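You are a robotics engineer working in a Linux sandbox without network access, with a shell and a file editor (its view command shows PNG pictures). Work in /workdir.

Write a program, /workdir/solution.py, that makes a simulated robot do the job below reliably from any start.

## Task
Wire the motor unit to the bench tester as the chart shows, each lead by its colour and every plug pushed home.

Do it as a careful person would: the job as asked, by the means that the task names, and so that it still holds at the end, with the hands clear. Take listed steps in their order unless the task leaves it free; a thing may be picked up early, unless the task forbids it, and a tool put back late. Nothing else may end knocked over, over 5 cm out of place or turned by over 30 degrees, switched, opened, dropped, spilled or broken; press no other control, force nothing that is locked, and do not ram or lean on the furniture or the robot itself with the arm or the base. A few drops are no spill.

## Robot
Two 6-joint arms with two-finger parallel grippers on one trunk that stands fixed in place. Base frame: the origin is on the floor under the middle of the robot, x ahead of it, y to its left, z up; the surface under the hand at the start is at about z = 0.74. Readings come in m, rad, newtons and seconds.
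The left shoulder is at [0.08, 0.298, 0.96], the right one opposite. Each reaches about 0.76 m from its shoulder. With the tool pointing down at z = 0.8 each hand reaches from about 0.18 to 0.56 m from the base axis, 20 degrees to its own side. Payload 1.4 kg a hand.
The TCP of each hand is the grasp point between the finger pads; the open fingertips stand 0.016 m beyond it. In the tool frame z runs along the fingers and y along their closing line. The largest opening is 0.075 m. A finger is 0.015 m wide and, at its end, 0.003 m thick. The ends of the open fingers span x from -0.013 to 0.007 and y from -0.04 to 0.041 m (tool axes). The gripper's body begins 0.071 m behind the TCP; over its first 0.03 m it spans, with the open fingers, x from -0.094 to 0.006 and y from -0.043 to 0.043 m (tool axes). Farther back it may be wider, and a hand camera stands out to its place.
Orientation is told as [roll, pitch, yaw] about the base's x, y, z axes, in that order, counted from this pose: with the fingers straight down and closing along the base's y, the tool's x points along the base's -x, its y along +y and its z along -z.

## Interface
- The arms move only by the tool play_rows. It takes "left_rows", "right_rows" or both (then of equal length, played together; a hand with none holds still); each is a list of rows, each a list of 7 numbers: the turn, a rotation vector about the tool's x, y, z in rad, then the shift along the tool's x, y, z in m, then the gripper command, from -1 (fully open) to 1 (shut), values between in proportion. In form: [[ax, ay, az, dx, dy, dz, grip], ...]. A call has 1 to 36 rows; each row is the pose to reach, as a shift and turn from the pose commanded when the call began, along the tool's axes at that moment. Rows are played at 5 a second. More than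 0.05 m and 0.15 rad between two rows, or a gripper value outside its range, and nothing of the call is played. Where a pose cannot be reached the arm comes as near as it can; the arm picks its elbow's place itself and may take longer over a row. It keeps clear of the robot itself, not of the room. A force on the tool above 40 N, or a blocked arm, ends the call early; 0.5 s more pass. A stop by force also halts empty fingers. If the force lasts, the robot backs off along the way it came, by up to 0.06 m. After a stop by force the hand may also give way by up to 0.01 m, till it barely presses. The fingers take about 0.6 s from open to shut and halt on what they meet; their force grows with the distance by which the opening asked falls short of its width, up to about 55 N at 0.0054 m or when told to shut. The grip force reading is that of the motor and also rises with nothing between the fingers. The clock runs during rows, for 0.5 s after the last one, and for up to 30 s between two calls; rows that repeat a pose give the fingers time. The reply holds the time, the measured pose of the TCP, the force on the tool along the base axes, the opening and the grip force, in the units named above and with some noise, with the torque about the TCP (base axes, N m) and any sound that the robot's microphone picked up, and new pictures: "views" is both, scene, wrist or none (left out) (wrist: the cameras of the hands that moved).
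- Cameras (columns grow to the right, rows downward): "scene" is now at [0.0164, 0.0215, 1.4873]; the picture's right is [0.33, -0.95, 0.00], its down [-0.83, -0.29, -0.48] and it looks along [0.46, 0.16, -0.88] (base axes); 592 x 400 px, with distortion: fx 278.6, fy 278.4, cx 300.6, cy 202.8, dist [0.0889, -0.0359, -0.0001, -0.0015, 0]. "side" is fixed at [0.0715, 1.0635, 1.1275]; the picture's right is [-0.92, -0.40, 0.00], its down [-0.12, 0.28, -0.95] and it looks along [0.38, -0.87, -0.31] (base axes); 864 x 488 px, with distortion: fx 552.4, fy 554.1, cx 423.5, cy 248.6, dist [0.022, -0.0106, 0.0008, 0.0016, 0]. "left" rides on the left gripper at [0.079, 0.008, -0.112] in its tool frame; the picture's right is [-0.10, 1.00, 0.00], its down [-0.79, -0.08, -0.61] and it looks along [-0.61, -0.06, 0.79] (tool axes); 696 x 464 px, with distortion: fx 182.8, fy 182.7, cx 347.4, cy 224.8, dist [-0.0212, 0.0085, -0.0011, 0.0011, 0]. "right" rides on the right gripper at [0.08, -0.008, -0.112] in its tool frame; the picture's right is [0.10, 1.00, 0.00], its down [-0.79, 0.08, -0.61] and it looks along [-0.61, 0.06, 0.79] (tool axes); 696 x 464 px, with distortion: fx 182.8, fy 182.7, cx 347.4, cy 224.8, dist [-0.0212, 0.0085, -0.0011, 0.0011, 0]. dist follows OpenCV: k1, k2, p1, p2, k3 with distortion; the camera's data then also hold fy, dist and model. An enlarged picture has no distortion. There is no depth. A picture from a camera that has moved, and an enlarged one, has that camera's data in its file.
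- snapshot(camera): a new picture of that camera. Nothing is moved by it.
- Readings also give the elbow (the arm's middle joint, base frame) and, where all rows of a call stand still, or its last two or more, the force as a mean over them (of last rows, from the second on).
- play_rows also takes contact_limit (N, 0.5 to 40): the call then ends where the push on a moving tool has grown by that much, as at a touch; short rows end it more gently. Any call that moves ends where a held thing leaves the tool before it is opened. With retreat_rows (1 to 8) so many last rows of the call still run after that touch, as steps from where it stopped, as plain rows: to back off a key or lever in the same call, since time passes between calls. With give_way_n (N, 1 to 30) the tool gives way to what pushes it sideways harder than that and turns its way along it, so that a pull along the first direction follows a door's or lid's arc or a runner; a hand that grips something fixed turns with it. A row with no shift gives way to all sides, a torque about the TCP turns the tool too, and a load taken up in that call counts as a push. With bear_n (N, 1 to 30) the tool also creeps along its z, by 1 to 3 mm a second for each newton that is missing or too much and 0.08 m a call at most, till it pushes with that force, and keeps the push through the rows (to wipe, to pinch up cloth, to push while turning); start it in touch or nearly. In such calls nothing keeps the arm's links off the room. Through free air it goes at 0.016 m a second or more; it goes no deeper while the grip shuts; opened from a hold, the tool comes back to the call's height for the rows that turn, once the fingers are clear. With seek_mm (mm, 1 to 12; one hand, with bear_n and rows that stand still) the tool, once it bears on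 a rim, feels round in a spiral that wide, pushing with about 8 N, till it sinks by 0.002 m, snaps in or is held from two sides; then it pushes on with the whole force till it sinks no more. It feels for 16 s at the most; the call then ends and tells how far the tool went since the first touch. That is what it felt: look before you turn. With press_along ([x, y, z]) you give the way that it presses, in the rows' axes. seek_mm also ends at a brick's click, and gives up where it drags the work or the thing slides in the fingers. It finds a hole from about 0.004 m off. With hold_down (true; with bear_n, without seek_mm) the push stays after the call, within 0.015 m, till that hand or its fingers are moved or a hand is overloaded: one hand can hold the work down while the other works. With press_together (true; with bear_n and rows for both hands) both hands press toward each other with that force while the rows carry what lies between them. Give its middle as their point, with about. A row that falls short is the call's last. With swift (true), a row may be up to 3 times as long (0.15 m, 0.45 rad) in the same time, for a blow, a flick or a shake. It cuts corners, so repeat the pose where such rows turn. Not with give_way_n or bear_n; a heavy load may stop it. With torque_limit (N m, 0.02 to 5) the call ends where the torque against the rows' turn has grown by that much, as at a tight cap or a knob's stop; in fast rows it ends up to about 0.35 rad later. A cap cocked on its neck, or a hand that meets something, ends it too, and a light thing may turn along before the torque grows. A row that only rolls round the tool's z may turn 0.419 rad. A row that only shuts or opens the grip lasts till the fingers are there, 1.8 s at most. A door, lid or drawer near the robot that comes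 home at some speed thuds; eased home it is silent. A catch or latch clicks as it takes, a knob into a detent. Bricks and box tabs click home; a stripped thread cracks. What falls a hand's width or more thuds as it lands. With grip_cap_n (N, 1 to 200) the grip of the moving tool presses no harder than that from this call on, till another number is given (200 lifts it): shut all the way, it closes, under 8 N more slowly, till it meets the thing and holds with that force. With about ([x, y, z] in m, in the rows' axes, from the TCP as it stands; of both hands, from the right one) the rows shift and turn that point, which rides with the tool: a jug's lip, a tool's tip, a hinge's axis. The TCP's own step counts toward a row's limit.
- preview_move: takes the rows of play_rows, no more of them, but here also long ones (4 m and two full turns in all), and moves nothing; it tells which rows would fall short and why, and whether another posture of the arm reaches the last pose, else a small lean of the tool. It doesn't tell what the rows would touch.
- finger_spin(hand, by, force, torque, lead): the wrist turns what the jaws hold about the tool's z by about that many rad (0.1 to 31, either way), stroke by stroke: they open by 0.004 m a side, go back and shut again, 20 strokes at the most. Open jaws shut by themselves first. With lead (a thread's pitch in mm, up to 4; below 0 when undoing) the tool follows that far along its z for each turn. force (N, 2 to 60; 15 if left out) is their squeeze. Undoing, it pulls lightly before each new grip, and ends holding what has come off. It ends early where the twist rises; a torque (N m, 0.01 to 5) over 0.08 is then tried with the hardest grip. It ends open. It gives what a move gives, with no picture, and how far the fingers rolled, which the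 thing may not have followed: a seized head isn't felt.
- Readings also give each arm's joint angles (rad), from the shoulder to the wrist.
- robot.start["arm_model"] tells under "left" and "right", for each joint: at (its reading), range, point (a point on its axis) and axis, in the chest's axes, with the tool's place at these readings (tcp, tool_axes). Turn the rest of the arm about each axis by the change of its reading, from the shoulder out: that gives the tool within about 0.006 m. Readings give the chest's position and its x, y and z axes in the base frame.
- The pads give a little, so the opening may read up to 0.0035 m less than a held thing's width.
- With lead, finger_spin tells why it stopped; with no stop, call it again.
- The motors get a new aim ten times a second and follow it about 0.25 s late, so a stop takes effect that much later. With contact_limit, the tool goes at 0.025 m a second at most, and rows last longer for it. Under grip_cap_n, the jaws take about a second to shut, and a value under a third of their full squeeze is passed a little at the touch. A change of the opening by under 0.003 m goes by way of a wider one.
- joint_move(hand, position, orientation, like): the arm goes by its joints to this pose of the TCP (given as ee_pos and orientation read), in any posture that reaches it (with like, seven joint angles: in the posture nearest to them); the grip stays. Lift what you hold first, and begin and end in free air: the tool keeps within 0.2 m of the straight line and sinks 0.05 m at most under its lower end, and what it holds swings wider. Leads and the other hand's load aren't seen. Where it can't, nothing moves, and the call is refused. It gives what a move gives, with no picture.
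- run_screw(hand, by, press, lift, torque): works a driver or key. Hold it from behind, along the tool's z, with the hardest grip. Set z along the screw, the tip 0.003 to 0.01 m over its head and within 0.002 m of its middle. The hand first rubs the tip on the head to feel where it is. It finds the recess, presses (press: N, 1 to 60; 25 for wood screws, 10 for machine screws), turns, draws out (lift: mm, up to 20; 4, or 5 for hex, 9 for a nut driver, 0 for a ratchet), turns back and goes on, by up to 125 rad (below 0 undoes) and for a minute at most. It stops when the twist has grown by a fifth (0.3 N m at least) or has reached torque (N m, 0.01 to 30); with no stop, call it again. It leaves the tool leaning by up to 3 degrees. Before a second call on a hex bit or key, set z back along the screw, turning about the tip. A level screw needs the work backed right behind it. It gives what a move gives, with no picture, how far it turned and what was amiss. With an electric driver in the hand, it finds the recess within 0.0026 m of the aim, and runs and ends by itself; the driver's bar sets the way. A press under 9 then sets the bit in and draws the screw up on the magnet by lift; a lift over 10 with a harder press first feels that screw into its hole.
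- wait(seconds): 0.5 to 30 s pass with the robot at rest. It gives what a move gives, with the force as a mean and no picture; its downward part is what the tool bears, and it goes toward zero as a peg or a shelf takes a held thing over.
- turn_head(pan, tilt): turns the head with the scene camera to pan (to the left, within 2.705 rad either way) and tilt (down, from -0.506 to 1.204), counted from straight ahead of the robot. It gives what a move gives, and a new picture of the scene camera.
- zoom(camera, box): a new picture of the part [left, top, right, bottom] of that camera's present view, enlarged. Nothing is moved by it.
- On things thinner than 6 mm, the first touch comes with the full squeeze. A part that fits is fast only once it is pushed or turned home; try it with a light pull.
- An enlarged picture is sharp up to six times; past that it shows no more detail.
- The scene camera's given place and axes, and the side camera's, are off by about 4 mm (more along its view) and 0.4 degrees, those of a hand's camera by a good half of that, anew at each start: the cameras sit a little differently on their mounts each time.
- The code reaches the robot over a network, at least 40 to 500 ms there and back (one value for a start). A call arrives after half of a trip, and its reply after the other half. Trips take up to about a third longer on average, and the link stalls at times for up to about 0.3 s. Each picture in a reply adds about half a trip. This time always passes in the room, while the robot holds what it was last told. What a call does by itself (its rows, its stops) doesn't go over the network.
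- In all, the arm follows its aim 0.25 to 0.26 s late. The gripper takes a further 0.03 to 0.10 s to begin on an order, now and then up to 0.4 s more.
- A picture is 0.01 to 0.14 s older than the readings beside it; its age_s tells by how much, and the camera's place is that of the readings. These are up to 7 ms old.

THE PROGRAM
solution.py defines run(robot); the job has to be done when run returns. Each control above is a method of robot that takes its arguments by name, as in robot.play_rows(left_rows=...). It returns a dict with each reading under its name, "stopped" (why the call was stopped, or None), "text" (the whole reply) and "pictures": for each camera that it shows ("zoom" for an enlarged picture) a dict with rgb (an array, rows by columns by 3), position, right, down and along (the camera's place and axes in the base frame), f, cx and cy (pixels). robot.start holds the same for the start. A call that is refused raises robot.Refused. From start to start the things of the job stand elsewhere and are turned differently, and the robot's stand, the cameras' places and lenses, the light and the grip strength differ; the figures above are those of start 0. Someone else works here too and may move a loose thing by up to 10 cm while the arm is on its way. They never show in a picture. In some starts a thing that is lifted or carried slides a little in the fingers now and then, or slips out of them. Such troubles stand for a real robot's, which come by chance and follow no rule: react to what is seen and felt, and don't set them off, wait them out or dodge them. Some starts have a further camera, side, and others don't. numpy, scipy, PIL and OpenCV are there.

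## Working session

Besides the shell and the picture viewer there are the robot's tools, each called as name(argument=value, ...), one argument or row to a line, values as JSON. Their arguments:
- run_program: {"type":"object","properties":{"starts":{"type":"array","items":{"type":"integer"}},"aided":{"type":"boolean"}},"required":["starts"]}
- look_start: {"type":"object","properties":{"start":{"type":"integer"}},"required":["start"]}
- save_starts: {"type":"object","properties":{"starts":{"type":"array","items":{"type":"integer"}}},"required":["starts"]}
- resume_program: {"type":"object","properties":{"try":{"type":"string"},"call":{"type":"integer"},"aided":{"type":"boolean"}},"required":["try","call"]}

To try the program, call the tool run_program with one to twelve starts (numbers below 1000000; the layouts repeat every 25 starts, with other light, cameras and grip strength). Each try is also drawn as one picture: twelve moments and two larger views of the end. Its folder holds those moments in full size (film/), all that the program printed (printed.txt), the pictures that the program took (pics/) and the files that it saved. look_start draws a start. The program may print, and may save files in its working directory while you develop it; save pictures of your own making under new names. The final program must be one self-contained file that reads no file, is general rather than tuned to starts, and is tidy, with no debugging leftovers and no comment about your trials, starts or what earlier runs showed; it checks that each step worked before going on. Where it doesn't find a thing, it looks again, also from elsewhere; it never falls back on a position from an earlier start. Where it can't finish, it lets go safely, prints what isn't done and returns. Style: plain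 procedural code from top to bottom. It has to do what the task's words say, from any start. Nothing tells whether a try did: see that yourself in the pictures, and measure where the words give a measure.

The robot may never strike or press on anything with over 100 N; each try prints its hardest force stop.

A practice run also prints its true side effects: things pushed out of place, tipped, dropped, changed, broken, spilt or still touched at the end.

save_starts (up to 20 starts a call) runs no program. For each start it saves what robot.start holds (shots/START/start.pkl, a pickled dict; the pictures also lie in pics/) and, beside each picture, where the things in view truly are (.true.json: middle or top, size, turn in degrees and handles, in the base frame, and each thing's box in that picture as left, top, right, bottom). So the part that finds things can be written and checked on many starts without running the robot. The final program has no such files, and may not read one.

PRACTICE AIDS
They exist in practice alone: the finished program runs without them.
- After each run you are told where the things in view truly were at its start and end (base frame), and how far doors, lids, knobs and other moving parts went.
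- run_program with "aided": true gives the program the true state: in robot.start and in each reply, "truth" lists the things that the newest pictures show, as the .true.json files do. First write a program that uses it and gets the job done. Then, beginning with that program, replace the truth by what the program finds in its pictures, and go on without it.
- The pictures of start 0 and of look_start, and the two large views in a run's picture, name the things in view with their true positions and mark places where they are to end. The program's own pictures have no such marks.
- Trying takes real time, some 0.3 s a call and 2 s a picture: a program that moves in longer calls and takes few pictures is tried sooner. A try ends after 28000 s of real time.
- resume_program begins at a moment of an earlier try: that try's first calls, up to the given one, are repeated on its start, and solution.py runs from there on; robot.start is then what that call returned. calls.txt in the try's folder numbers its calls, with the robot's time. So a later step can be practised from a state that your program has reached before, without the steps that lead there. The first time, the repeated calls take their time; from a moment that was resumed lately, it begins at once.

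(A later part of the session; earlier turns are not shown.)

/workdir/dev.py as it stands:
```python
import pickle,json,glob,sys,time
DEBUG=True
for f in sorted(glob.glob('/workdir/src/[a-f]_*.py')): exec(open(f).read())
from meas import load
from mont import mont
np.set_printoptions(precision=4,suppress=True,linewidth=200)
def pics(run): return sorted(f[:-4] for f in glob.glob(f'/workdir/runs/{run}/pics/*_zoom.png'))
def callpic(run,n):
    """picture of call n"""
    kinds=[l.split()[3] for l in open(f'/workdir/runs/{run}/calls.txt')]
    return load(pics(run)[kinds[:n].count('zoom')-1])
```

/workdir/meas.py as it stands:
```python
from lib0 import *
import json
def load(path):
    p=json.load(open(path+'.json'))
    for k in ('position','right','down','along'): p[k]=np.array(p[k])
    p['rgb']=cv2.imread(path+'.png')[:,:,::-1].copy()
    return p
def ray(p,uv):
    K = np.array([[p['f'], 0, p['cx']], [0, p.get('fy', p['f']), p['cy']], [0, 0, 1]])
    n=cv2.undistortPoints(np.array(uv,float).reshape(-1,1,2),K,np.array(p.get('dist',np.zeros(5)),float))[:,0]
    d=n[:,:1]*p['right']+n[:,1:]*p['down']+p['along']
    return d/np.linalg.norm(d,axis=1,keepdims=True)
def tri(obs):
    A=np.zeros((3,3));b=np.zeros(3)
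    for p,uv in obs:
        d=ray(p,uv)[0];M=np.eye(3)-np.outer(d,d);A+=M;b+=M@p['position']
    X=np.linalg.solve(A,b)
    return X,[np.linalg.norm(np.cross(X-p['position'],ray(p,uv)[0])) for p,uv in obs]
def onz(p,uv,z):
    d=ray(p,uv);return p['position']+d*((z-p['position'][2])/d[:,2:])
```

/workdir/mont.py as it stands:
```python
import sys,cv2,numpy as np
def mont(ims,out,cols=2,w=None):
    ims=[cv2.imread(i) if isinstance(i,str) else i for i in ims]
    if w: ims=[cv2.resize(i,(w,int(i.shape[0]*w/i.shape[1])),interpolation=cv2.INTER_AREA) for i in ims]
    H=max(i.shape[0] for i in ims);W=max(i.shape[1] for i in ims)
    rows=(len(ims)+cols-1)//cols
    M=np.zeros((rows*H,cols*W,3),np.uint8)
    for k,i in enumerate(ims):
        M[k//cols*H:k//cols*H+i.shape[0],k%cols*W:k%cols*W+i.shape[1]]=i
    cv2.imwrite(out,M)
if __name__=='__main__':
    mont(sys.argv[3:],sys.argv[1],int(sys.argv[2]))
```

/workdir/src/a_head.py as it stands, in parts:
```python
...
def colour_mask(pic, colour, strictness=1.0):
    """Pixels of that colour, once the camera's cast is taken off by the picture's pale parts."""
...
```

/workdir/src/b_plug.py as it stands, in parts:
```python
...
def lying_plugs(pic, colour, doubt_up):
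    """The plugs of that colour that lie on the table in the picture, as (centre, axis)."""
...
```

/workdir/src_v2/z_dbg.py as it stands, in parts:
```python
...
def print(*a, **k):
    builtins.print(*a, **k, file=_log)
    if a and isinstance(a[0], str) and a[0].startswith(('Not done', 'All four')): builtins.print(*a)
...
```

run_program(
  starts=[108,103,104,107,109,110,111,112,115,118,119,120],
)

```text
start 108: the program ran to its end; ended at 386 s after 258 calls; force stops 0; side effects: none; picture: runs/018_start108/film.png
truly, at the start (base frame, m): red lead middle [0.354, 0.17, 0.743]; red plug middle [0.383, 0.543, 0.747], turned -28.0 degrees; red plug middle [0.383, -0.203, 0.747], turned -152.0 degrees; blue lead middle [0.233, 0.139, 0.743]; blue plug middle [0.249, 0.513, 0.747], turned -26.0 degrees; blue plug middle [0.276, -0.233, 0.747], turned -150.0 degrees; yellow lead middle [0.4, 0.17, 0.743]; yellow plug middle [0.429, 0.543, 0.747], turned -28.0 degrees; yellow plug middle [0.429, -0.203, 0.747], turned -152.0 degrees; green lead middle [0.293, 0.158, 0.743]; green plug middle [0.315, 0.532, 0.747], turned -27.0 degrees; green plug middle [0.33, -0.215, 0.747], turned -151.0 degrees; wiring chart middle [0.693, 0.097, 0.891], turned -90.0 degrees
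truly, at the end (base frame, m): red lead middle [0.333, 0.188, 0.754]; red plug middle [0.451, 0.481, 0.782], turned -89.0 degrees; red plug middle [0.452, -0.094, 0.782], turned -90.0 degrees; blue lead middle [0.294, 0.189, 0.755]; blue plug middle [0.452, 0.434, 0.782], turned -89.0 degrees; blue plug middle [0.452, 0.002, 0.782], turned -89.0 degrees; yellow lead middle [0.333, 0.113, 0.753]; yellow plug middle [0.452, 0.386, 0.782], turned -89.0 degrees; yellow plug middle [0.451, -0.142, 0.782], turned -91.0 degrees; green lead middle [0.281, 0.173, 0.754]; green plug middle [0.452, 0.338, 0.782], turned -91.0 degrees; green plug middle [0.452, -0.046, 0.782], turned -89.0 degrees; outlet guard middle [0.305, 0.77, 0.77], turned -90.0 degrees
All four leads are wired as the chart shows.

start 103: the program ran to its end; ended at 466 s after 256 calls; force stops 0; side effects: none; picture: runs/018_start103/film.png
truly, at the start (base frame, m): red lead middle [0.404, 0.07, 0.743]; red plug middle [0.433, 0.443, 0.747], turned -28.0 degrees; red plug middle [0.433, -0.303, 0.747], turned -152.0 degrees; blue lead middle [0.321, 0.142, 0.743]; blue plug middle [0.383, 0.511, 0.747], turned -33.0 degrees; blue plug middle [0.329, -0.229, 0.747], turned -151.0 degrees; yellow lead middle [0.45, 0.07, 0.743]; yellow plug middle [0.479, 0.443, 0.747], turned -28.0 degrees; yellow plug middle [0.479, -0.303, 0.747], turned -152.0 degrees; green lead middle [0.333, 0.045, 0.744]; green plug middle [0.358, 0.411, 0.747], turned -33.0 degrees; green plug middle [0.345, -0.323, 0.747], turned -151.0 degrees; outlet guard middle [0.355, 0.67, 0.77], turned -90.0 degrees; new impeller middle [0.48, 0.64, 0.752], turned -80.0 degrees
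truly, at the end (base frame, m): red lead middle [0.395, 0.085, 0.753]; red plug middle [0.502, 0.382, 0.782], turned -90.0 degrees; red plug middle [0.502, -0.194, 0.782], turned -90.0 degrees; blue lead middle [0.339, 0.112, 0.755]; blue plug middle [0.502, 0.334, 0.782], turned -90.0 degrees; blue plug middle [0.502, -0.098, 0.782], turned -90.0 degrees; yellow lead middle [0.394, 0.011, 0.753]; yellow plug middle [0.502, 0.286, 0.782], turned -90.0 degrees; yellow plug middle [0.502, -0.242, 0.782], turned -90.0 degrees; green lead middle [0.34, 0.082, 0.753]; green plug middle [0.501, 0.238, 0.782], turned -92.0 degrees; green plug middle [0.502, -0.146, 0.782], turned -90.0 degrees; outlet guard middle [0.355, 0.67, 0.77], turned -90.0 degrees
All four leads are wired as the chart shows.

start 104: the program ran to its end; ended at 409 s after 258 calls; force stops 0; side effects: none; picture: runs/018_start104/film.png
truly, at the start (base frame, m): red lead middle [0.349, 0.103, 0.743]; red plug middle [0.345, 0.478, 0.747], turned -22.0 degrees; red plug middle [0.411, -0.266, 0.747], turned -147.0 degrees; blue lead middle [0.241, 0.143, 0.743]; blue plug middle [0.273, 0.516, 0.747], turned -28.0 degrees; blue plug middle [0.267, -0.231, 0.747], turned -152.0 degrees; yellow lead middle [0.387, 0.199, 0.743]; yellow plug middle [0.433, 0.571, 0.747], turned -31.0 degrees; yellow plug middle [0.399, -0.175, 0.747], turned -155.0 degrees; green lead middle [0.309, 0.213, 0.743]; green plug middle [0.368, 0.583, 0.747], turned -32.0 degrees; green plug middle [0.309, -0.161, 0.747], turned -156.0 degrees
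truly, at the end (base frame, m): red lead middle [0.327, 0.189, 0.756]; red plug middle [0.452, 0.482, 0.782], turned -90.0 degrees; red plug middle [0.452, -0.094, 0.782], turned -90.0 degrees; blue lead middle [0.285, 0.201, 0.754]; blue plug middle [0.452, 0.434, 0.782], turned -90.0 degrees; blue plug middle [0.452, 0.002, 0.782], turned -90.0 degrees; yellow lead middle [0.348, 0.135, 0.753]; yellow plug middle [0.452, 0.386, 0.782], turned -90.0 degrees; yellow plug middle [0.452, -0.142, 0.782], turned -90.0 degrees; green lead middle [0.303, 0.178, 0.755]; green plug middle [0.452, 0.338, 0.782], turned -90.0 degrees; green plug middle [0.452, -0.046, 0.782], turned -90.0 degrees; outlet guard middle [0.305, 0.77, 0.77], turned -90.0 degrees; new impeller middle [0.43, 0.74, 0.752], turned -80.0 degrees
All four leads are wired as the chart shows.

start 107: the program ran to its end; ended at 376 s after 236 calls; force stops 0; side effects: none; picture: runs/018_start107/film.png
truly, at the start (base frame, m): red lead middle [0.404, 0.12, 0.743]; red plug middle [0.433, 0.493, 0.747], turned -28.0 degrees; red plug middle [0.433, -0.253, 0.747], turned -152.0 degrees; blue lead middle [0.289, 0.149, 0.743]; blue plug middle [0.336, 0.52, 0.747], turned -31.0 degrees; blue plug middle [0.301, -0.226, 0.747], turned -155.0 degrees; yellow lead middle [0.45, 0.12, 0.743]; yellow plug middle [0.479, 0.493, 0.747], turned -28.0 degrees; yellow plug middle [0.479, -0.253, 0.747], turned -152.0 degrees; green lead middle [0.358, 0.12, 0.743]; green plug middle [0.387, 0.493, 0.747], turned -28.0 degrees; green plug middle [0.387, -0.253, 0.747], turned -152.0 degrees
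truly, at the end (base frame, m): red lead middle [0.39, 0.138, 0.753]; red plug middle [0.502, 0.432, 0.782], turned -91.0 degrees; red plug middle [0.502, -0.144, 0.782], turned -90.0 degrees; blue lead middle [0.343, 0.14, 0.754]; blue plug middle [0.502, 0.384, 0.782], turned -90.0 degrees; blue plug middle [0.502, -0.048, 0.782], turned -91.0 degrees; yellow lead middle [0.379, 0.066, 0.753]; yellow plug middle [0.502, 0.336, 0.782], turned -91.0 degrees; yellow plug middle [0.502, -0.192, 0.782], turned -89.0 degrees; green lead middle [0.331, 0.123, 0.753]; green plug middle [0.501, 0.288, 0.782], turned -91.0 degrees; green plug middle [0.502, -0.096, 0.782], turned -90.0 degrees; outlet guard middle [0.355, 0.72, 0.77], turned -90.0 degrees
All four leads are wired as the chart shows.

start 109: the program ran to its end; ended at 391 s after 217 calls; force stops 0; side effects: none; picture: runs/018_start109/film.png
truly, at the start (base frame, m): red lead middle [0.404, 0.17, 0.743]; red plug middle [0.433, 0.543, 0.747], turned -28.0 degrees; red plug middle [0.433, -0.203, 0.747], turned -152.0 degrees; blue lead middle [0.293, 0.192, 0.743]; blue plug middle [0.329, 0.565, 0.747], turned -29.0 degrees; blue plug middle [0.315, -0.182, 0.747], turned -153.0 degrees; yellow lead middle [0.45, 0.17, 0.743]; yellow plug middle [0.479, 0.543, 0.747], turned -28.0 degrees; yellow plug middle [0.479, -0.203, 0.747], turned -152.0 degrees; green lead middle [0.358, 0.17, 0.743]; green plug middle [0.387, 0.543, 0.747], turned -28.0 degrees; green plug middle [0.387, -0.203, 0.747], turned -152.0 degrees
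truly, at the end (base frame, m): red lead middle [0.387, 0.187, 0.754]; red plug middle [0.502, 0.482, 0.782], turned -90.0 degrees; red plug middle [0.502, -0.094, 0.782], turned -90.0 degrees; blue lead middle [0.34, 0.194, 0.755]; blue plug middle [0.502, 0.434, 0.782], turned -90.0 degrees; blue plug middle [0.502, 0.002, 0.782], turned -90.0 degrees; yellow lead middle [0.377, 0.119, 0.753]; yellow plug middle [0.502, 0.386, 0.782], turned -90.0 degrees; yellow plug middle [0.501, -0.142, 0.782], turned -91.0 degrees; green lead middle [0.331, 0.173, 0.754]; green plug middle [0.501, 0.338, 0.782], turned -91.0 degrees; green plug middle [0.502, -0.046, 0.782], turned -90.0 degrees; outlet guard middle [0.355, 0.77, 0.77], turned -90.0 degrees
All four leads are wired as the chart shows.

start 110: the program ran to its end; ended at 386 s after 222 calls; force stops 0; side effects: none; picture: runs/018_start110/film.png
truly, at the start (base frame, m): red lead middle [0.404, 0.07, 0.743]; red plug middle [0.433, 0.443, 0.747], turned -28.0 degrees; red plug middle [0.433, -0.303, 0.747], turned -152.0 degrees; blue lead middle [0.29, 0.068, 0.743]; blue plug middle [0.3, 0.442, 0.747], turned -25.0 degrees; blue plug middle [0.339, -0.303, 0.747], turned -149.0 degrees; yellow lead middle [0.45, 0.07, 0.743]; yellow plug middle [0.479, 0.443, 0.747], turned -28.0 degrees; yellow plug middle [0.479, -0.303, 0.747], turned -152.0 degrees; green lead middle [0.358, 0.07, 0.743]; green plug middle [0.387, 0.443, 0.747], turned -28.0 degrees; green plug middle [0.387, -0.303, 0.747], turned -152.0 degrees
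truly, at the end (base frame, m): red lead middle [0.386, 0.087, 0.754]; red plug middle [0.502, 0.382, 0.782], turned -90.0 degrees; red plug middle [0.502, -0.194, 0.782], turned -90.0 degrees; blue lead middle [0.34, 0.094, 0.755]; blue plug middle [0.502, 0.334, 0.782], turned -89.0 degrees; blue plug middle [0.502, -0.098, 0.782], turned -90.0 degrees; yellow lead middle [0.377, 0.02, 0.753]; yellow plug middle [0.502, 0.286, 0.782], turned -90.0 degrees; yellow plug middle [0.502, -0.242, 0.782], turned -91.0 degrees; green lead middle [0.331, 0.072, 0.754]; green plug middle [0.502, 0.238, 0.782], turned -91.0 degrees; green plug middle [0.502, -0.146, 0.782], turned -89.0 degrees; outlet guard middle [0.355, 0.67, 0.77], turned -90.0 degrees
All four leads are wired as the chart shows.

start 111: the program ran to its end; ended at 460 s after 282 calls; force stops 0; side effects: none; picture: runs/018_start111/film.png
truly, at the start (base frame, m): red lead middle [0.354, 0.12, 0.743]; red plug middle [0.383, 0.493, 0.747], turned -28.0 degrees; red plug middle [0.383, -0.253, 0.747], turned -152.0 degrees; blue lead middle [0.25, 0.121, 0.743]; blue plug middle [0.29, 0.493, 0.747], turned -30.0 degrees; blue plug middle [0.269, -0.253, 0.747], turned -154.0 degrees; yellow lead middle [0.4, 0.12, 0.743]; yellow plug middle [0.429, 0.493, 0.747], turned -28.0 degrees; yellow plug middle [0.429, -0.253, 0.747], turned -152.0 degrees; green lead middle [0.308, 0.12, 0.743]; green plug middle [0.337, 0.493, 0.747], turned -28.0 degrees; green plug middle [0.337, -0.253, 0.747], turned -152.0 degrees; wiring chart middle [0.714, 0.156, 0.891], turned -88.0 degrees
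truly, at the end (base frame, m): red lead middle [0.34, 0.137, 0.754]; red plug middle [0.452, 0.432, 0.782], turned -89.0 degrees; red plug middle [0.452, -0.144, 0.782], turned -90.0 degrees; blue lead middle [0.291, 0.142, 0.754]; blue plug middle [0.452, 0.384, 0.782], turned -90.0 degrees; blue plug middle [0.452, -0.048, 0.782], turned -90.0 degrees; yellow lead middle [0.327, 0.07, 0.753]; yellow plug middle [0.452, 0.336, 0.782], turned -91.0 degrees; yellow plug middle [0.451, -0.192, 0.782], turned -91.0 degrees; green lead middle [0.281, 0.124, 0.753]; green plug middle [0.452, 0.288, 0.782], turned -91.0 degrees; green plug middle [0.452, -0.096, 0.782], turned -90.0 degrees; outlet guard middle [0.305, 0.72, 0.77], turned -90.0 degrees; new impeller middle [0.43, 0.69, 0.752], turned -80.0 degrees
All four leads are wired as the chart shows.

start 112: the program ran to its end; ended at 421 s after 218 calls; force stops 0; side effects: none; picture: runs/018_start112/film.png
truly, at the start (base frame, m): red lead middle [0.404, 0.07, 0.743]; red plug middle [0.433, 0.443, 0.747], turned -28.0 degrees; red plug middle [0.433, -0.303, 0.747], turned -152.0 degrees; blue lead middle [0.302, 0.056, 0.743]; blue plug middle [0.325, 0.43, 0.747], turned -27.0 degrees; blue plug middle [0.337, -0.317, 0.747], turned -151.0 degrees; yellow lead middle [0.45, 0.07, 0.743]; yellow plug middle [0.479, 0.443, 0.747], turned -28.0 degrees; yellow plug middle [0.479, -0.303, 0.747], turned -152.0 degrees; green lead middle [0.358, 0.07, 0.743]; green plug middle [0.387, 0.443, 0.747], turned -28.0 degrees; green plug middle [0.387, -0.303, 0.747], turned -152.0 degrees
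truly, at the end (base frame, m): red lead middle [0.39, 0.087, 0.754]; red plug middle [0.502, 0.382, 0.782], turned -90.0 degrees; red plug middle [0.502, -0.194, 0.782], turned -89.0 degrees; blue lead middle [0.342, 0.091, 0.754]; blue plug middle [0.502, 0.334, 0.782], turned -90.0 degrees; blue plug middle [0.502, -0.098, 0.782], turned -89.0 degrees; yellow lead middle [0.377, 0.017, 0.754]; yellow plug middle [0.502, 0.286, 0.782], turned -90.0 degrees; yellow plug middle [0.502, -0.242, 0.782], turned -90.0 degrees; green lead middle [0.331, 0.073, 0.754]; green plug middle [0.502, 0.238, 0.782], turned -90.0 degrees; green plug middle [0.502, -0.146, 0.782], turned -89.0 degrees; outlet guard middle [0.355, 0.67, 0.77], turned -90.0 degrees
All four leads are wired as the chart shows.

start 115: the program ran to its end; ended at 381 s after 226 calls; force stops 0; side effects: none; picture: runs/018_start115/film.png
truly, at the start (base frame, m): red lead middle [0.404, 0.22, 0.743]; red plug middle [0.433, 0.593, 0.747], turned -28.0 degrees; red plug middle [0.433, -0.153, 0.747], turned -152.0 degrees; blue lead middle [0.29, 0.226, 0.743]; blue plug middle [0.321, 0.599, 0.747], turned -28.0 degrees; blue plug middle [0.317, -0.148, 0.747], turned -152.0 degrees; yellow lead middle [0.45, 0.22, 0.743]; yellow plug middle [0.479, 0.593, 0.747], turned -28.0 degrees; yellow plug middle [0.479, -0.153, 0.747], turned -152.0 degrees; green lead middle [0.35, 0.217, 0.743]; green plug middle [0.384, 0.59, 0.747], turned -29.0 degrees; green plug middle [0.375, -0.157, 0.747], turned -153.0 degrees
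truly, at the end (base frame, m): red lead middle [0.383, 0.238, 0.754]; red plug middle [0.502, 0.532, 0.782], turned -90.0 degrees; red plug middle [0.502, -0.044, 0.782], turned -90.0 degrees; blue lead middle [0.343, 0.241, 0.755]; blue plug middle [0.502, 0.484, 0.782], turned -90.0 degrees; blue plug middle [0.502, 0.052, 0.782], turned -90.0 degrees; yellow lead middle [0.382, 0.161, 0.753]; yellow plug middle [0.502, 0.436, 0.782], turned -90.0 degrees; yellow plug middle [0.502, -0.092, 0.782], turned -90.0 degrees; green lead middle [0.331, 0.224, 0.753]; green plug middle [0.502, 0.388, 0.782], turned -91.0 degrees; green plug middle [0.502, 0.004, 0.782], turned -89.0 degrees; outlet guard middle [0.355, 0.82, 0.77], turned -90.0 degrees
All four leads are wired as the chart shows.

start 118: the program ran to its end; ended at 448 s after 279 calls; force stops 0; side effects: none; picture: runs/018_start118/film.png
truly, at the start (base frame, m): red lead middle [0.404, 0.02, 0.743]; red plug middle [0.433, 0.393, 0.747], turned -28.0 degrees; red plug middle [0.433, -0.353, 0.747], turned -152.0 degrees; blue lead middle [0.288, 0.017, 0.743]; blue plug middle [0.31, 0.391, 0.747], turned -27.0 degrees; blue plug middle [0.325, -0.356, 0.747], turned -151.0 degrees; yellow lead middle [0.45, 0.02, 0.743]; yellow plug middle [0.479, 0.393, 0.747], turned -28.0 degrees; yellow plug middle [0.479, -0.353, 0.747], turned -152.0 degrees; green lead middle [0.358, 0.02, 0.743]; green plug middle [0.387, 0.393, 0.747], turned -28.0 degrees; green plug middle [0.387, -0.353, 0.747], turned -152.0 degrees
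truly, at the end (base frame, m): red lead middle [0.39, 0.037, 0.754]; red plug middle [0.502, 0.332, 0.782], turned -89.0 degrees; red plug middle [0.502, -0.244, 0.782], turned -89.0 degrees; blue lead middle [0.343, 0.043, 0.754]; blue plug middle [0.502, 0.284, 0.782], turned -90.0 degrees; blue plug middle [0.502, -0.149, 0.782], turned -89.0 degrees; yellow lead middle [0.379, -0.035, 0.753]; yellow plug middle [0.502, 0.236, 0.782], turned -90.0 degrees; yellow plug middle [0.502, -0.292, 0.782], turned -90.0 degrees; green lead middle [0.326, 0.006, 0.754]; green plug middle [0.502, 0.188, 0.782], turned -90.0 degrees; green plug middle [0.502, -0.196, 0.782], turned -89.0 degrees; outlet guard middle [0.355, 0.62, 0.77], turned -90.0 degrees
All four leads are wired as the chart shows.

start 119: the program ran to its end; ended at 807 s after 600 calls; force stops 0; side effects: none; picture: runs/018_start119/film.png
truly, at the start (base frame, m): red lead middle [0.404, 0.17, 0.743]; red plug middle [0.433, 0.543, 0.747], turned -28.0 degrees; red plug middle [0.433, -0.203, 0.747], turned -152.0 degrees; blue lead middle [0.289, 0.183, 0.743]; blue plug middle [0.327, 0.556, 0.747], turned -29.0 degrees; blue plug middle [0.309, -0.191, 0.747], turned -153.0 degrees; yellow lead middle [0.45, 0.17, 0.743]; yellow plug middle [0.479, 0.543, 0.747], turned -28.0 degrees; yellow plug middle [0.479, -0.203, 0.747], turned -152.0 degrees; green lead middle [0.358, 0.17, 0.743]; green plug middle [0.387, 0.543, 0.747], turned -28.0 degrees; green plug middle [0.387, -0.203, 0.747], turned -152.0 degrees
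truly, at the end (base frame, m): red lead middle [0.379, 0.215, 0.749]; red plug middle [0.407, 0.57, 0.747], turned -47.0 degrees; red plug middle [0.502, -0.094, 0.782], turned -90.0 degrees; blue lead middle [0.333, 0.216, 0.754]; blue plug middle [0.502, 0.434, 0.782], turned -90.0 degrees; blue plug middle [0.501, 0.002, 0.782], turned -89.0 degrees; yellow lead middle [0.385, 0.114, 0.753]; yellow plug middle [0.502, 0.386, 0.782], turned -90.0 degrees; yellow plug middle [0.502, -0.142, 0.782], turned -90.0 degrees; green lead middle [0.367, 0.257, 0.749]; green plug middle [0.403, 0.615, 0.747], turned -42.0 degrees; green plug middle [0.502, -0.046, 0.782], turned -91.0 degrees; outlet guard middle [0.355, 0.77, 0.77], turned -90.0 degrees
Not done: the green plug is not home in socket 4 from the left of the motor unit
Not done: the red plug is not home in socket 1 from the left of the motor unit

start 120: the program ran to its end; ended at 406 s after 273 calls; force stops 0; side effects: none; picture: runs/018_start120/film.png
truly, at the start (base frame, m): red lead middle [0.354, 0.22, 0.743]; red plug middle [0.383, 0.593, 0.747], turned -28.0 degrees; red plug middle [0.383, -0.153, 0.747], turned -152.0 degrees; blue lead middle [0.248, 0.223, 0.743]; blue plug middle [0.268, 0.597, 0.747], turned -27.0 degrees; blue plug middle [0.287, -0.15, 0.747], turned -151.0 degrees; yellow lead middle [0.4, 0.22, 0.743]; yellow plug middle [0.429, 0.593, 0.747], turned -28.0 degrees; yellow plug middle [0.429, -0.153, 0.747], turned -152.0 degrees; green lead middle [0.308, 0.22, 0.743]; green plug middle [0.337, 0.593, 0.747], turned -28.0 degrees; green plug middle [0.337, -0.153, 0.747], turned -152.0 degrees; outlet guard middle [0.305, 0.82, 0.77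], turned -90.0 degrees; new impeller middle [0.43, 0.79, 0.752], turned -80.0 degrees
truly, at the end (base frame, m): red lead middle [0.34, 0.238, 0.754]; red plug middle [0.452, 0.532, 0.782], turned -90.0 degrees; red plug middle [0.452, -0.044, 0.782], turned -90.0 degrees; blue lead middle [0.29, 0.243, 0.754]; blue plug middle [0.452, 0.484, 0.782], turned -90.0 degrees; blue plug middle [0.452, 0.052, 0.782], turned -89.0 degrees; yellow lead middle [0.326, 0.17, 0.754]; yellow plug middle [0.452, 0.436, 0.782], turned -90.0 degrees; yellow plug middle [0.451, -0.092, 0.782], turned -89.0 degrees; green lead middle [0.276, 0.194, 0.753]; green plug middle [0.452, 0.388, 0.782], turned -90.0 degrees; green plug middle [0.452, 0.004, 0.782], turned -90.0 degrees; outlet guard middle [0.305, 0.82, 0.77], turned -90.0 degrees
All four leads are wired as the chart shows.
```

```bash
cd /workdir; python3 summ.py 018; head -50 runs/018_start119/log.txt | cut -c1-200
```

```text
018_start103 <Mg 9s w0.0302 stopped*1> <Mg 35s CLEAR Fz13> <Tg 49s Fz12> Tg5 <Mg 111s stopped*1> Mg5 Mb5 Tb4 <My 256s stopped*1> My5 <Mr 304s stopped*1> Mr4 Tr4 <Ty 394s CLEAR w0.0024> Ty4 | min 0.1 OK
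018_start104 <Tb 24s CLEAR> Mb4 Tb1(93s room*1 NOSNAP) Tb4 Tr4 Mr4 Mg4 My4 Tg4 Ty8(368s MISS) | min 0.4 OK
018_start107 <Mb 10s stopped*1> <Tb 24s Fz13> Tb5 Mb4(67s fit0.52) <Mg 94s stopped*1> Mg4 Tg5 My4 Mr4 Tr4 <Ty 292s CLEAR w0.0304> <Ty 312s CLEAR w0.0027> Ty4 | min 0.1 OK
018_start108 <Tb 31s CLEAR> Mb4 <Tb 82s rehover> Tb4 Mg4(146s fit0.59) Tg4 My5 Mr4 Tr6 <Ty 320s CLEAR w0.0024> <Ty 345s Fz10> Ty5 | min -0.7 OK
018_start109 <Mb 8s stopped*1> Tb4 Mb4 Mg4 Tg5 My4 Mr3 Tr4 <Ty 318s CLEAR w0.0024> Ty4 | min -0.6 OK
018_start110 Tb4 Mb5 Mg4 Tg4 My4 Mr4 Tr4 <Ty 311s CLEAR w0.0019> Ty6 | min 0.3 OK
018_start111 <Tb 25s CLEAR> Mb5 Tb4 <Mg 125s Fz12> Mg4 Tg5 <My 211s stopped*1> My1(224s room*1 NOSNAP) My1(254s room*1 NOSNAP) <My 273s Fz11> My4 <Mr 312s stopped*1> Mr4 Tr4 <Ty 392s CLEAR w0.0027> Ty4 | min -0.4 OK
018_start112 Tb4 Mb4 Mg4 Tg4 My6 Mr3 Tr4 <Ty 343s CLEAR w0.0023> Ty4 | min 0.3 OK
018_start115 Tb5 Mb4 Mg4 Tg5 My4 Mr3 Tr5 <Ty 311s CLEAR w0.0023> Ty4 | min 0.4 OK
018_start118 <Tb 23s w0.0308> <Tb 37s CLEAR stopped*1> Mb4 <Tb 89s stopped*1> Tb4 <Tg 140s stopped*1> Mg4 Tg1(180s room*1 NOSNAP fit0.54) <Tg 197s stopped*1> Tg4 My4 Mr1(287s room*1 NOSNAP) Mr4 Tr4 <Ty 382s CLEAR w0.002 stopped*1> <Ty 407s stopped*1> Ty5 | min 0.4 OK
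018_start119 <Mb 8s nohover w0.0304> <Mb 19s CLEAR> <Tb 31s w0.0304 short> <Tb 41s CLEAR> <Mb 63s nohover w0.0308> <Mb 72s CLEAR> Tb4 <Mg 146s nohover w0.0308> <Mg 155s CLEAR> Tg5(178s room*3) <Mg 216s nohover w0.0308> <Mg 226s CLEAR> My5 <Mr 284s nohover w0.0306> <Mr 294s CLEAR> <Mr 315s nohover w0.0308> <Mr 324s CLEAR> Tr4 <Ty 383s CLEAR w0.0024> Ty4 <Mg 446s CLEAR> Mg1(478s room*1 NOSNAP) <Mg 496s nohover w0.0306> <Mg 505s CLEAR> <Mr 525s CLEAR> <Mr 546s nohover w0.0308> <Mr 556s CLEAR> <Mr 576s CLEAR> <Mb 597s stopped*1 rehover> Mb6 <Mg 641s CLEAR> <Mg 662s CLEAR> <Mg 682s CLEAR> <Mg 703s CLEAR> <Mr 723s CLEAR> <Mr 745s CLEAR> <Mr 766s CLEAR> <Mr 786s CLEAR> | min 0.1 plug is not home in socket 1 from the left of the motor unit
018_start120 <Mb 8s Fz10> <Tb 20s CLEAR> Mb4 Tb6 Mg4 Tg2(165s room*2 NOSNAP fit0.52) Tg5(197s fit0.58) My4 Mr5 Tr4 <Ty 342s CLEAR w0.0022> <Ty 366s stopped*1> Ty5 | min -0.3 OK
  #4   #5 motor unit [0.5193 0.4091 0.788 ] -0.25776290981805 0.45520592 228
  #6   #7 tester [ 0.5175 -0.0709  0.7878] -0.2382605566074977 1.0460224 181
  #8   #9   #10   #11   #12   #13 found motor unit blue [0.332  0.5543 0.7475] 60.0 clutter 0.0
=== 8 s motor unit blue try 1  left
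  grasp is left [0.   0.75 0.  ]
  #16   hover []
  width 0.0304 0.1 [-0.5, -0.5, 2.4]
  #20 found motor unit blue [0.3319 0.5544 0.7475] 60.0 clutter 0.0
=== 19 s motor unit blue try 2  left
=== 19 s motor unit blue try 2 None left
  grasp is left [0.  0.3 0. ]
  #23   hover [-11.3  18.6  12.3]
  #26   tips [-1.9 -4.1  2.4] [ 3.4 -0.5 -3.8]
  grasp [  5.1   1.  -25.3] [58.8  4.9] fit 0.83 F [-2.0, -1.7, 1.5]
  #28   grasp [-1.3 -1.  -1.9] [58.8  5.1] fit 0.81 F [-2.7, -2.6, 1.2]
  #30   grasp [-2.  -0.8 -0.8] [58.6  5.1] fit 0.82 F [0.9, 1.1, 4.2]
  width 0.0128 56.4 [-0.3, 0.3, 2.1]
  #32 found tester blue [ 0.3112 -0.1899  0.7474] -63.0 clutter 0.0
=== 31 s tester blue try 1  right
  grasp is right [0.   0.75 0.  ]
  ! 34 play_rows right hand out of reach, approached as far as the arm can: row 13 (row 13: joint 6 at its end (1 is at the shoulder); short by 0.011 m and 0.017 rad)
  width 0.0304 0.1 [-1.4, -1.2, 0.7]
  #38 found tester blue [ 0.3112 -0.19    0.7474] -63.0 clutter 0.0
=== 41 s tester blue try 2  right
=== 41 s tester blue try 2 None right
  grasp is right [0.  0.3 0. ]
  #41   hover [-4.3  6.4  0.2]
  #44   tips [ 0.5 -1.4 -0.8] [-1.2 -0.2  1.2]
  grasp [  3.1  -5.1 -19. ] [-62.   -1.2] fit 0.82 F [-0.9, 0.5, 1.6]
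  #46   grasp [ 0.3  0.1 -0.1] [-61.9  -1.3] fit 0.81 F [-1.6, -0.2, 1.4]
  width 0.0128 56.2 [0.2, 0.0, 1.9]
  lay at [0.4143 0.6091 0.7475] 40.0 1.0
  #54 found motor unit blue [0.3952 0.5585 0.7475] 60.0 clutter 0.157
=== 63 s motor unit blue try 3  left
  grasp is left [0.   0.75 0.  ]
  #57   hover []
  width 0.0308 0.0 [1.0, -1.6, 1.1]
  #61 found motor unit blue [0.3952 0.5573 0.7475] 61.0 clutter 0.17
=== 72 s motor unit blue try 4  left
=== 72 s motor unit blue try 4 None left
  grasp is left [0.  0.3 0. ]
  #64   hover [-7.2 20.4  8.7]
  #67   tips [ 0.7  0.4 -0.2] [ 2.8 -0.8 -3.4]
  grasp [ -4.8  -1.  -22.4] [59.1  5.3] fit 0.82 F [-2.8, -2.3, 0.5]
  #69   grasp [-2.6 -2.7 -0.4] [59.   5.2] fit 0.82 F [-3.3, -1.5, 2.2]
  width 0.0128 56.2 [-3.0, -1.1, 1.7]
  lay at [0.3693 0.4441 0.7475] 57.0 1.0
  lay at [ 0.4275 -0.0309  0.7475] -40.0 1.0
  #83 found tester blue [ 0.4264 -0.0336  0.7475] -35.0 clutter 0.022
=== 108 s tester blue try 3  right
```

```bash
cd /workdir && cat > t1.py <<'EOF'
exec(open('dev.py').read())
DEBUG=2
run='018_start119'
ims=[]
for n in (16,57):
    pic=callpic(run,n); ims.append(pic['rgb'][:,:,::-1]); print(pic['position'],pic['along'])
    print(lying_plugs(pic,'blue',0.012))
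    ims.append(np.dstack([colour_mask(pic,'blue',0.7)*255]*3))
mont(ims,'tmp/m.png',2,600)
EOF
python3 t1.py
```

```text
[0.2459 0.4195 0.8645] [ 0.5334  0.8245 -0.1887]
   cand blue 0.7 [0.3368 0.6055 0.7483] 59.0 fit 0.35 score 1.7539817
   cand blue 1.0 [0.3369 0.6056 0.7483] 59.0 fit 0.31 score 1.7367921
   cand blue 0.45 [0.3365 0.605  0.7484] 59.0 fit 0.29 score 1.7524133
[]
[0.3095 0.4236 0.8652] [ 0.5295  0.8257 -0.1947]
   cand blue 0.7 [0.3997 0.6007 0.7509] 57.0 fit 0.22 score 1.7505378
   cand blue 1.0 [0.3995 0.6003 0.7511] 57.0 fit 0.22 score 1.7169992
   cand blue 0.45 [0.4002 0.6018 0.7502] 58.0 fit 0.3 score 1.7492483
[]
```

View /workdir/tmp/m.png

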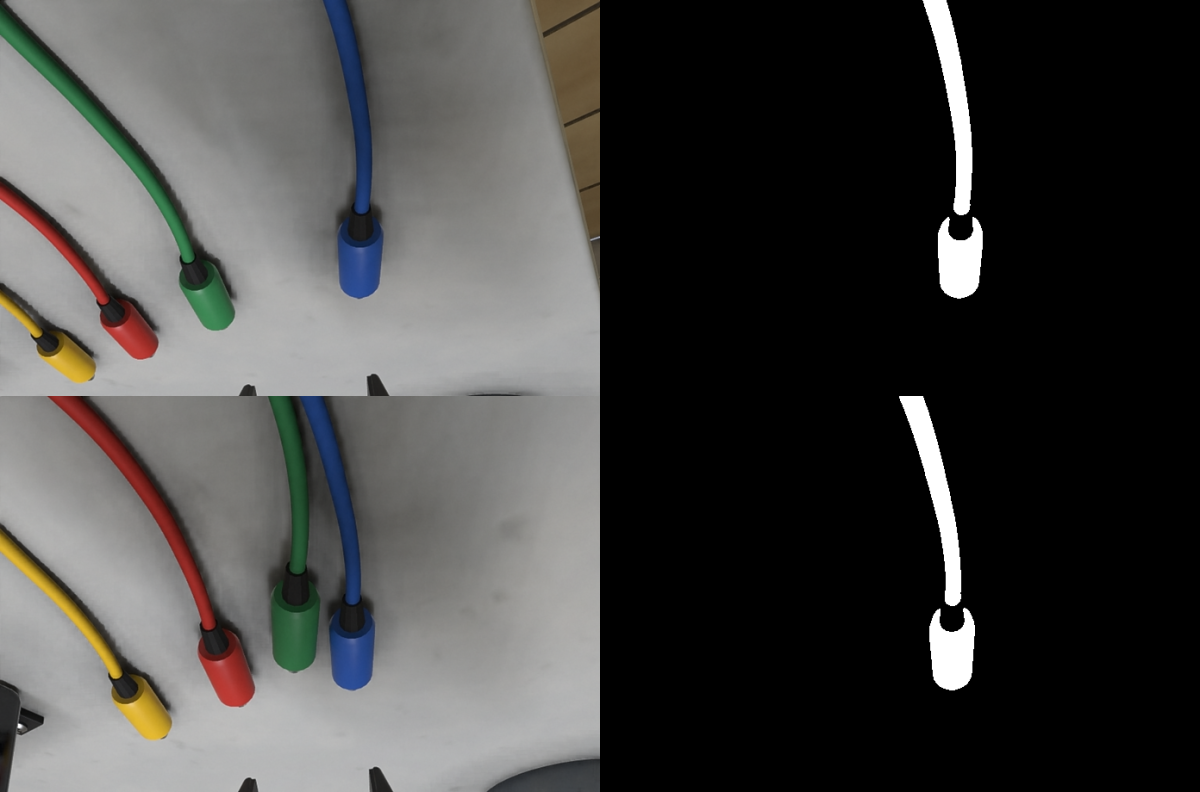

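```bash
cd /workdir && python3 - <<'EOF'
import re,glob
for run in sorted(glob.glob('runs/018*')):
    parts=open(run+'/log.txt').read().split('=== ')
    for i,p in enumerate(parts):
        if i and 'carry' in p.split('\n')[0] and 'home heard' not in p:
            print('#####',run); print('\n'.join(l[:150] for l in (parts[i-1]+p).strip().split('\n')[:-1] if 'face' not in l))
EOF
```

```text
##### runs/018_start104
79 s tester blue try 2  right
  grasp is right [0.   0.75 0.  ]
  #65   hover [ -0.1 -10.3   0.8]
  #68   tips [ 0.2 -0.8 -0. ] [-1.5  0.6 -0.1]
  grasp [  5.7   3.7 -26.4] [-52.1  -1.5] fit 0.89 F [-0.8, 0.6, 1.4]
  #70   grasp [-0.5  1.1 -0.4] [-52.2  -1.8] fit 0.77 F [-2.9, -0.1, 8.2]
  width 0.0127 58.4 [-3.4, -2.2, 6.9]
93 s tester blue try 2 carry
      held [ 1.9  0.2 17.6] [-64.7  -0.2] fit 0.79 6 F [-1.4, -1.4, 2.0]
    tip [-43.    5.7  10.4] [ 1. 19.]
    room 0.0
##### runs/018_start111
211 s motor unit yellow try 1  left
  gaps [ 2.  0.  6.  0. 10.  0. 11.  0. 10.]
  grasp is left [-0.14  0.75  0.  ]
  #139   hover [-5.5  0.2  0.9]
  #142   tips [ 0.2 -0.2 -0.3] [ 0.8  0.2 -0.5]
  grasp [  6.8   1.4 -22.3] [62.   0.4] fit 0.86 F [0.3, 0.2, 1.3]
  ! 143 play_rows stopped in row 10 (left hand): the force on the tool changed by as much as was asked; the commanded pose now lies on the row's line,
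  #144   grasp [ 1.1  0.4 -0.6] [62.   0.4] fit 0.76 F [-2.0, -1.3, 5.3]
  width 0.0125 54.1 [-1.9, -1.2, 1.8]
224 s motor unit yellow try 1 carry
      held [-0.8  0.1 17.4] [-64.8   0. ] fit 0.66 1 F [-3.5, -0.2, 1.8]
    tip [-22.5  -1.8   2.2] [-1.2 17.5]
    room 0.0
##### runs/018_start111
242 s motor unit yellow try 2  left
  gaps [ 4.  1.  8.  0. 11.  0.  8.  0.  9.]
  grasp is left [-0.14  0.75  0.  ]
  #157   hover [-5.7  0.9  2. ]
  #160   tips [ 0.5  0.2 -0. ] [ 0.5  0.  -0.1]
  grasp [  2.9   0.6 -22. ] [51.4  0.8] fit 0.83 F [-1.2, -0.4, -0.2]
  #162   grasp [ 0.8  0.8 -0.9] [51.4  0.8] fit 0.76 F [-4.9, -3.3, 6.4]
  width 0.0125 54.3 [-0.7, -1.6, 3.4]
254 s motor unit yellow try 2 carry
      held [ 0.2 -0.1 15.8] [-65.3   0.5] fit 0.72 1 F [-0.5, 0.3, 2.1]
    tip [-23.8   0.9   5. ] [ 0.2 17.9]
    room 0.0
##### runs/018_start118
152 s motor unit green try 1 carry
      held [ 0.5 -0.4 12.3] [-47.   -0.2] fit 0.76 1 F [-3.2, 0.8, 2.3]
    tip [-16.1   3.    2. ] [1.  0.9]
      held [ 0.7 -0.6 12.9] [-47.1  -0.2] fit 0.83 1 F [-4.1, 0.5, 2.1]
    tip [ 0.2 -0.7  2.8] [0.1 0.3]
      held [ 0.7 -0.  12.4] [-47.1  -0.3] fit 0.8 1 F [-3.6, -0.2, 0.8]
    tip [-3.  -0.8  0.8] [-0.2  0.1]
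      held [ 0.7 -0.2 12.6] [-47.2  -0.4] fit 0.82 1 F [-9.1, -0.1, 2.2]
    tip [ 5.1 -0.1 -0.2] [-0.6 -0.6]
  ! 113 play_rows heard: snap
    home heard: snap [-14.2, 0.1, -2.2]
180 s tester green try 1 carry
      held [-0.7  0.6 17.4] [-76.7  -0.4] fit 0.54 6 F [-2.3, 0.1, 1.7]
    tip [-24.7  -1.9  14.9] [-1.2 28.4]
    room 0.0
##### runs/018_start118
275 s motor unit red try 1  left
  gaps [45. 40. 48. 37. 46. 33. 46. 13. 48.]
  grasp is left [0.   0.75 0.  ]
  #175   hover [3.4 5.6 0.4]
  #178   tips [-0.   0.1 -0.2] [ 2.9 -1.4 -0. ]
  grasp [  2.9   0.5 -20.5] [63.4  1.3] fit 0.84 F [0.2, -1.2, 1.5]
  #180   grasp [-0.6 -0.3 -0.3] [63.3  1.3] fit 0.82 F [-1.3, 0.0, 1.7]
  width 0.0127 49.8 [-2.8, 0.2, 1.6]
287 s motor unit red try 1 carry
      held [ 2.3 -0.7 14.8] [-59.6  -0.6] fit 0.76 1 F [-3.6, 0.2, 1.7]
    tip [-19.7   3.8   5.1] [-0.7 12.1]
    room 0.0
##### runs/018_start119
467 s motor unit green try 6  left
  grasp is left [0.   0.75 0.  ]
  #334   hover [-9.4 23.3 17. ]
  #337   tips [-1.  -0.7 -0. ] [ 3.  -1.  -3.6]
  grasp [  0.1  -0.2 -21.8] [45.6  4.7] fit 0.81 F [-2.2, -3.4, 2.2]
  #339   grasp [-2.2 -1.7 -0.7] [45.6  4.8] fit 0.72 F [-6.3, -5.5, 6.9]
  width 0.0126 55.9 [-0.6, -0.7, 4.3]
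478 s motor unit green try 6 carry
      held [ 2.2 -0.8 13.9] [-58.7   0.7] fit 0.73 1 F [-4.0, 0.4, 3.1]
    tip [-22.3   0.4  -2.5] [ 1.5 10.6]
    room 0.0
##### runs/018_start120
138 s motor unit green try 1 carry
      held [ 0.7 -0.5 14.2] [-47.2   0.6] fit 0.64 6 F [-3.2, -0.6, 1.7]
    tip [-16.9   0.8  -4. ] [ 0.4 -0. ]
      held [ 1.6 -0.8 13. ] [-47.    0.2] fit 0.79 1 F [-3.2, 0.3, 0.9]
    tip [-3.2  0.1  1.8] [-0.6  0.2]
      held [ 1.4 -0.6 12.9] [-46.7   0.3] fit 0.75 1 F [-1.5, 0.3, -0.8]
    tip [-4.5  0.  -0.2] [ 0.1 -0.4]
      held [ 1.7 -0.8 12.7] [-47.3   0.3] fit 0.79 1 F [-11.1, -2.2, 2.8]
    tip [ 6.2 -0.  -0.2] [ 0.2 -0.8]
  ! 118 play_rows heard: snap
    home heard: snap [-11.4, -1.7, -2.6]
165 s tester green try 1 carry
      held [ 2.4  0.2 10.9] [-48.7   0.3] fit 0.54 6 F [-3.3, -2.4, 1.5]
    tip [-19.3  -3.8   8.8] [-0.7  3.5]
    room 0.001514392225884547
      held [3.  0.4 9.2] [-51.1   0.4] fit 0.52 6 F [-3.1, -2.7, 1.6]
    tip [-11.8   1.2   3.8] [-0.3  2.7]
    room 0.0
```

```bash
cd /workdir && python3 - <<'EOF'
import re,glob
for run in sorted(glob.glob('runs/018*')):
    parts=open(run+'/log.txt').read().split('=== ')
    for i,p in enumerate(parts):
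        if i and re.search(r'width 0.0[23]',p) and '119' not in run:
            print('#####',run); print('\n'.join(l[:200] for l in (p).strip().split('\n') if 'face' not in l))
EOF
```

```text
##### runs/018_start103
9 s motor unit green try 1  left
  grasp is left [0.   0.75 0.  ]
  #16   hover [  1.5 -12.9 -11.5]
  #19   tips [-0.8 -1.  -0.7] [ 1.5  0.2 -0.3]
  grasp [ 10.1  -4.5 -17.8] [58.2 -3.2] fit 0.81 F [-1.4, -0.4, 4.0]
  ! 20 play_rows stopped in row 11 (left hand): the force on the tool changed by as much as was asked; the commanded pose now lies on the row's line, as far along as the tool got
  #21   grasp [ 1.   2.5 -5.2] [60.4 -3.3] fit 0.78 F [1.3, -0.3, 0.4]
  width 0.0302 0.0 [1.3, -0.3, 0.4]
  #25 found motor unit green [0.3536 0.4271 0.7475] 60.0 clutter 0.102
##### runs/018_start107
292 s tester yellow try 1 None right
  gaps [0. 0. 0. 0. 0. 0. 0. 0. 0.]
  ! 181 preview_move right hand would fall short: row 1, 2, 3, 4, 5, 6, 7, 8, 9, 10, 11, 12, 13 (row 1: joint 6 at its end (1 is at the shoulder); short by 0.278 m and 1.518 rad; another posture of th
  ! 182 preview_move right hand would fall short: row 1, 2, 3, 4, 5, 6, 7, 8, 9, 10, 11, 12, 13 (row 1: joint 6 at its end (1 is at the shoulder); short by 0.263 m and 1.222 rad; no clear posture reac
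  grasp is right [ 0.4   0.75 -0.03]
  #185   hover [12.2  8.   1.4]
  #188   tips [0. 0. 0.] [-1.8 -0.2  1.5]
  grasp [  7.5  -0.7 -22.6] [-60.3  -1.6] fit 0.75 F [-2.9, -0.7, 1.8]
  #190   grasp [ 0.6  0.5 -1.6] [-62.6  -0.5] fit 0.32 F [-5.9, -0.8, 7.7]
  width 0.0304 0.1 [-5.9, -0.8, 7.7]
  #194 found tester yellow [ 0.4669 -0.2443  0.7475] -59.0 clutter 0.0
##### runs/018_start118
23 s tester blue try 1  right
  grasp is right [0.   0.75 0.  ]
  #26   hover [-8.2 -7.8 -6.4]
  #29   tips [-0.4 -1.9  1.5] [-2.1 -1.3 -0.1]
  grasp [  2.4   2.3 -22.6] [-61.1  -1.2] fit 0.0 F [0.4, 0.7, 2.1]
  width 0.0308 0.0 [0.4, 0.7, 2.1]
  #33 found tester blue [ 0.3265 -0.3561  0.7475] -61.0 clutter 0.0
```

```bash
cd /workdir && grep -n -A8 "165 s tester green" runs/018_start120/log.txt | cut -c1-100; grep -n -A16 "67 s motor unit blue" runs/018_start107/log.txt | cut -c1-100;  cat > t1.py <<'EOF'
exec(open('dev.py').read())
import re
ims=[callpic('018_start118',n)['rgb'][:,:,::-1] for n in (26,29)]+[callpic('018_start107',190)['rgb'][:,:,::-1],callpic('018_start103',21)['rgb'][:,:,::-1]]
t=open('runs/018_start120/log.txt').read().split('165 s tester green')[1]
ims+=[callpic('018_start120',int(n))['rgb'][:,:,::-1] for n in re.findall(r'#(\d+) +face',t)[:2]]
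mont(ims,'tmp/m.png',2,640)
EOF
python3 t1.py
```

```text
107:=== 165 s tester green try 1 carry
108-  #124       face 83 of 91 174
109-      held [ 2.4  0.2 10.9] [-48.7   0.3] fit 0.54 6 F [-3.3, -2.4, 1.5]
110-    tip [-19.3  -3.8   8.8] [-0.7  3.5]
111-    room 0.001514392225884547
112-  #126       face 78 of 87 174
113-      held [3.  0.4 9.2] [-51.1   0.4] fit 0.52 6 F [-3.1, -2.7, 1.6]
114-    tip [-11.8   1.2   3.8] [-0.3  2.7]
115-    room 0.0
39:=== 67 s motor unit blue try 1 carry
40-  #51       face 123 of 143 218
41-      held [-1.9 -0.2 16.5] [-47.    0.7] fit 0.52 6 F [-3.4, 0.6, 2.3]
42-    tip [-55.2   0.7   8.5] [-0.1  1.5]
43-  #53       face 100 of 114 218
44-      held [-1.3 -0.1 15.2] [-47.    0.6] fit 0.63 6 F [-3.9, -0.3, 1.9]
45-    tip [-11.    0.5   0.3] [-0.4  0.7]
46-  #55       face 100 of 114 218
47-      held [-0.4 -0.5 14.7] [-46.9   0.6] fit 0.76 1 F [-3.3, 0.0, 1.2]
48-    tip [-4.   0.6  0.6] [-0.2 -0. ]
49-  #57       face 92 of 104 218
50-      held [-0.  -0.1 14.3] [-47.    0.5] fit 0.8 1 F [-11.7, -0.9, 4.9]
51-    tip [ 6.  -0.1 -0.1] [ 0.2 -0.2]
52-  ! 58 play_rows heard: snap
53-    home heard: snap [-19.6, -2.4, 0.6]
54-  #63 found motor unit green [0.3765 0.4911 0.7474] 61.0 clutter 0.0
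55-=== 94 s motor unit green try 1  left
```

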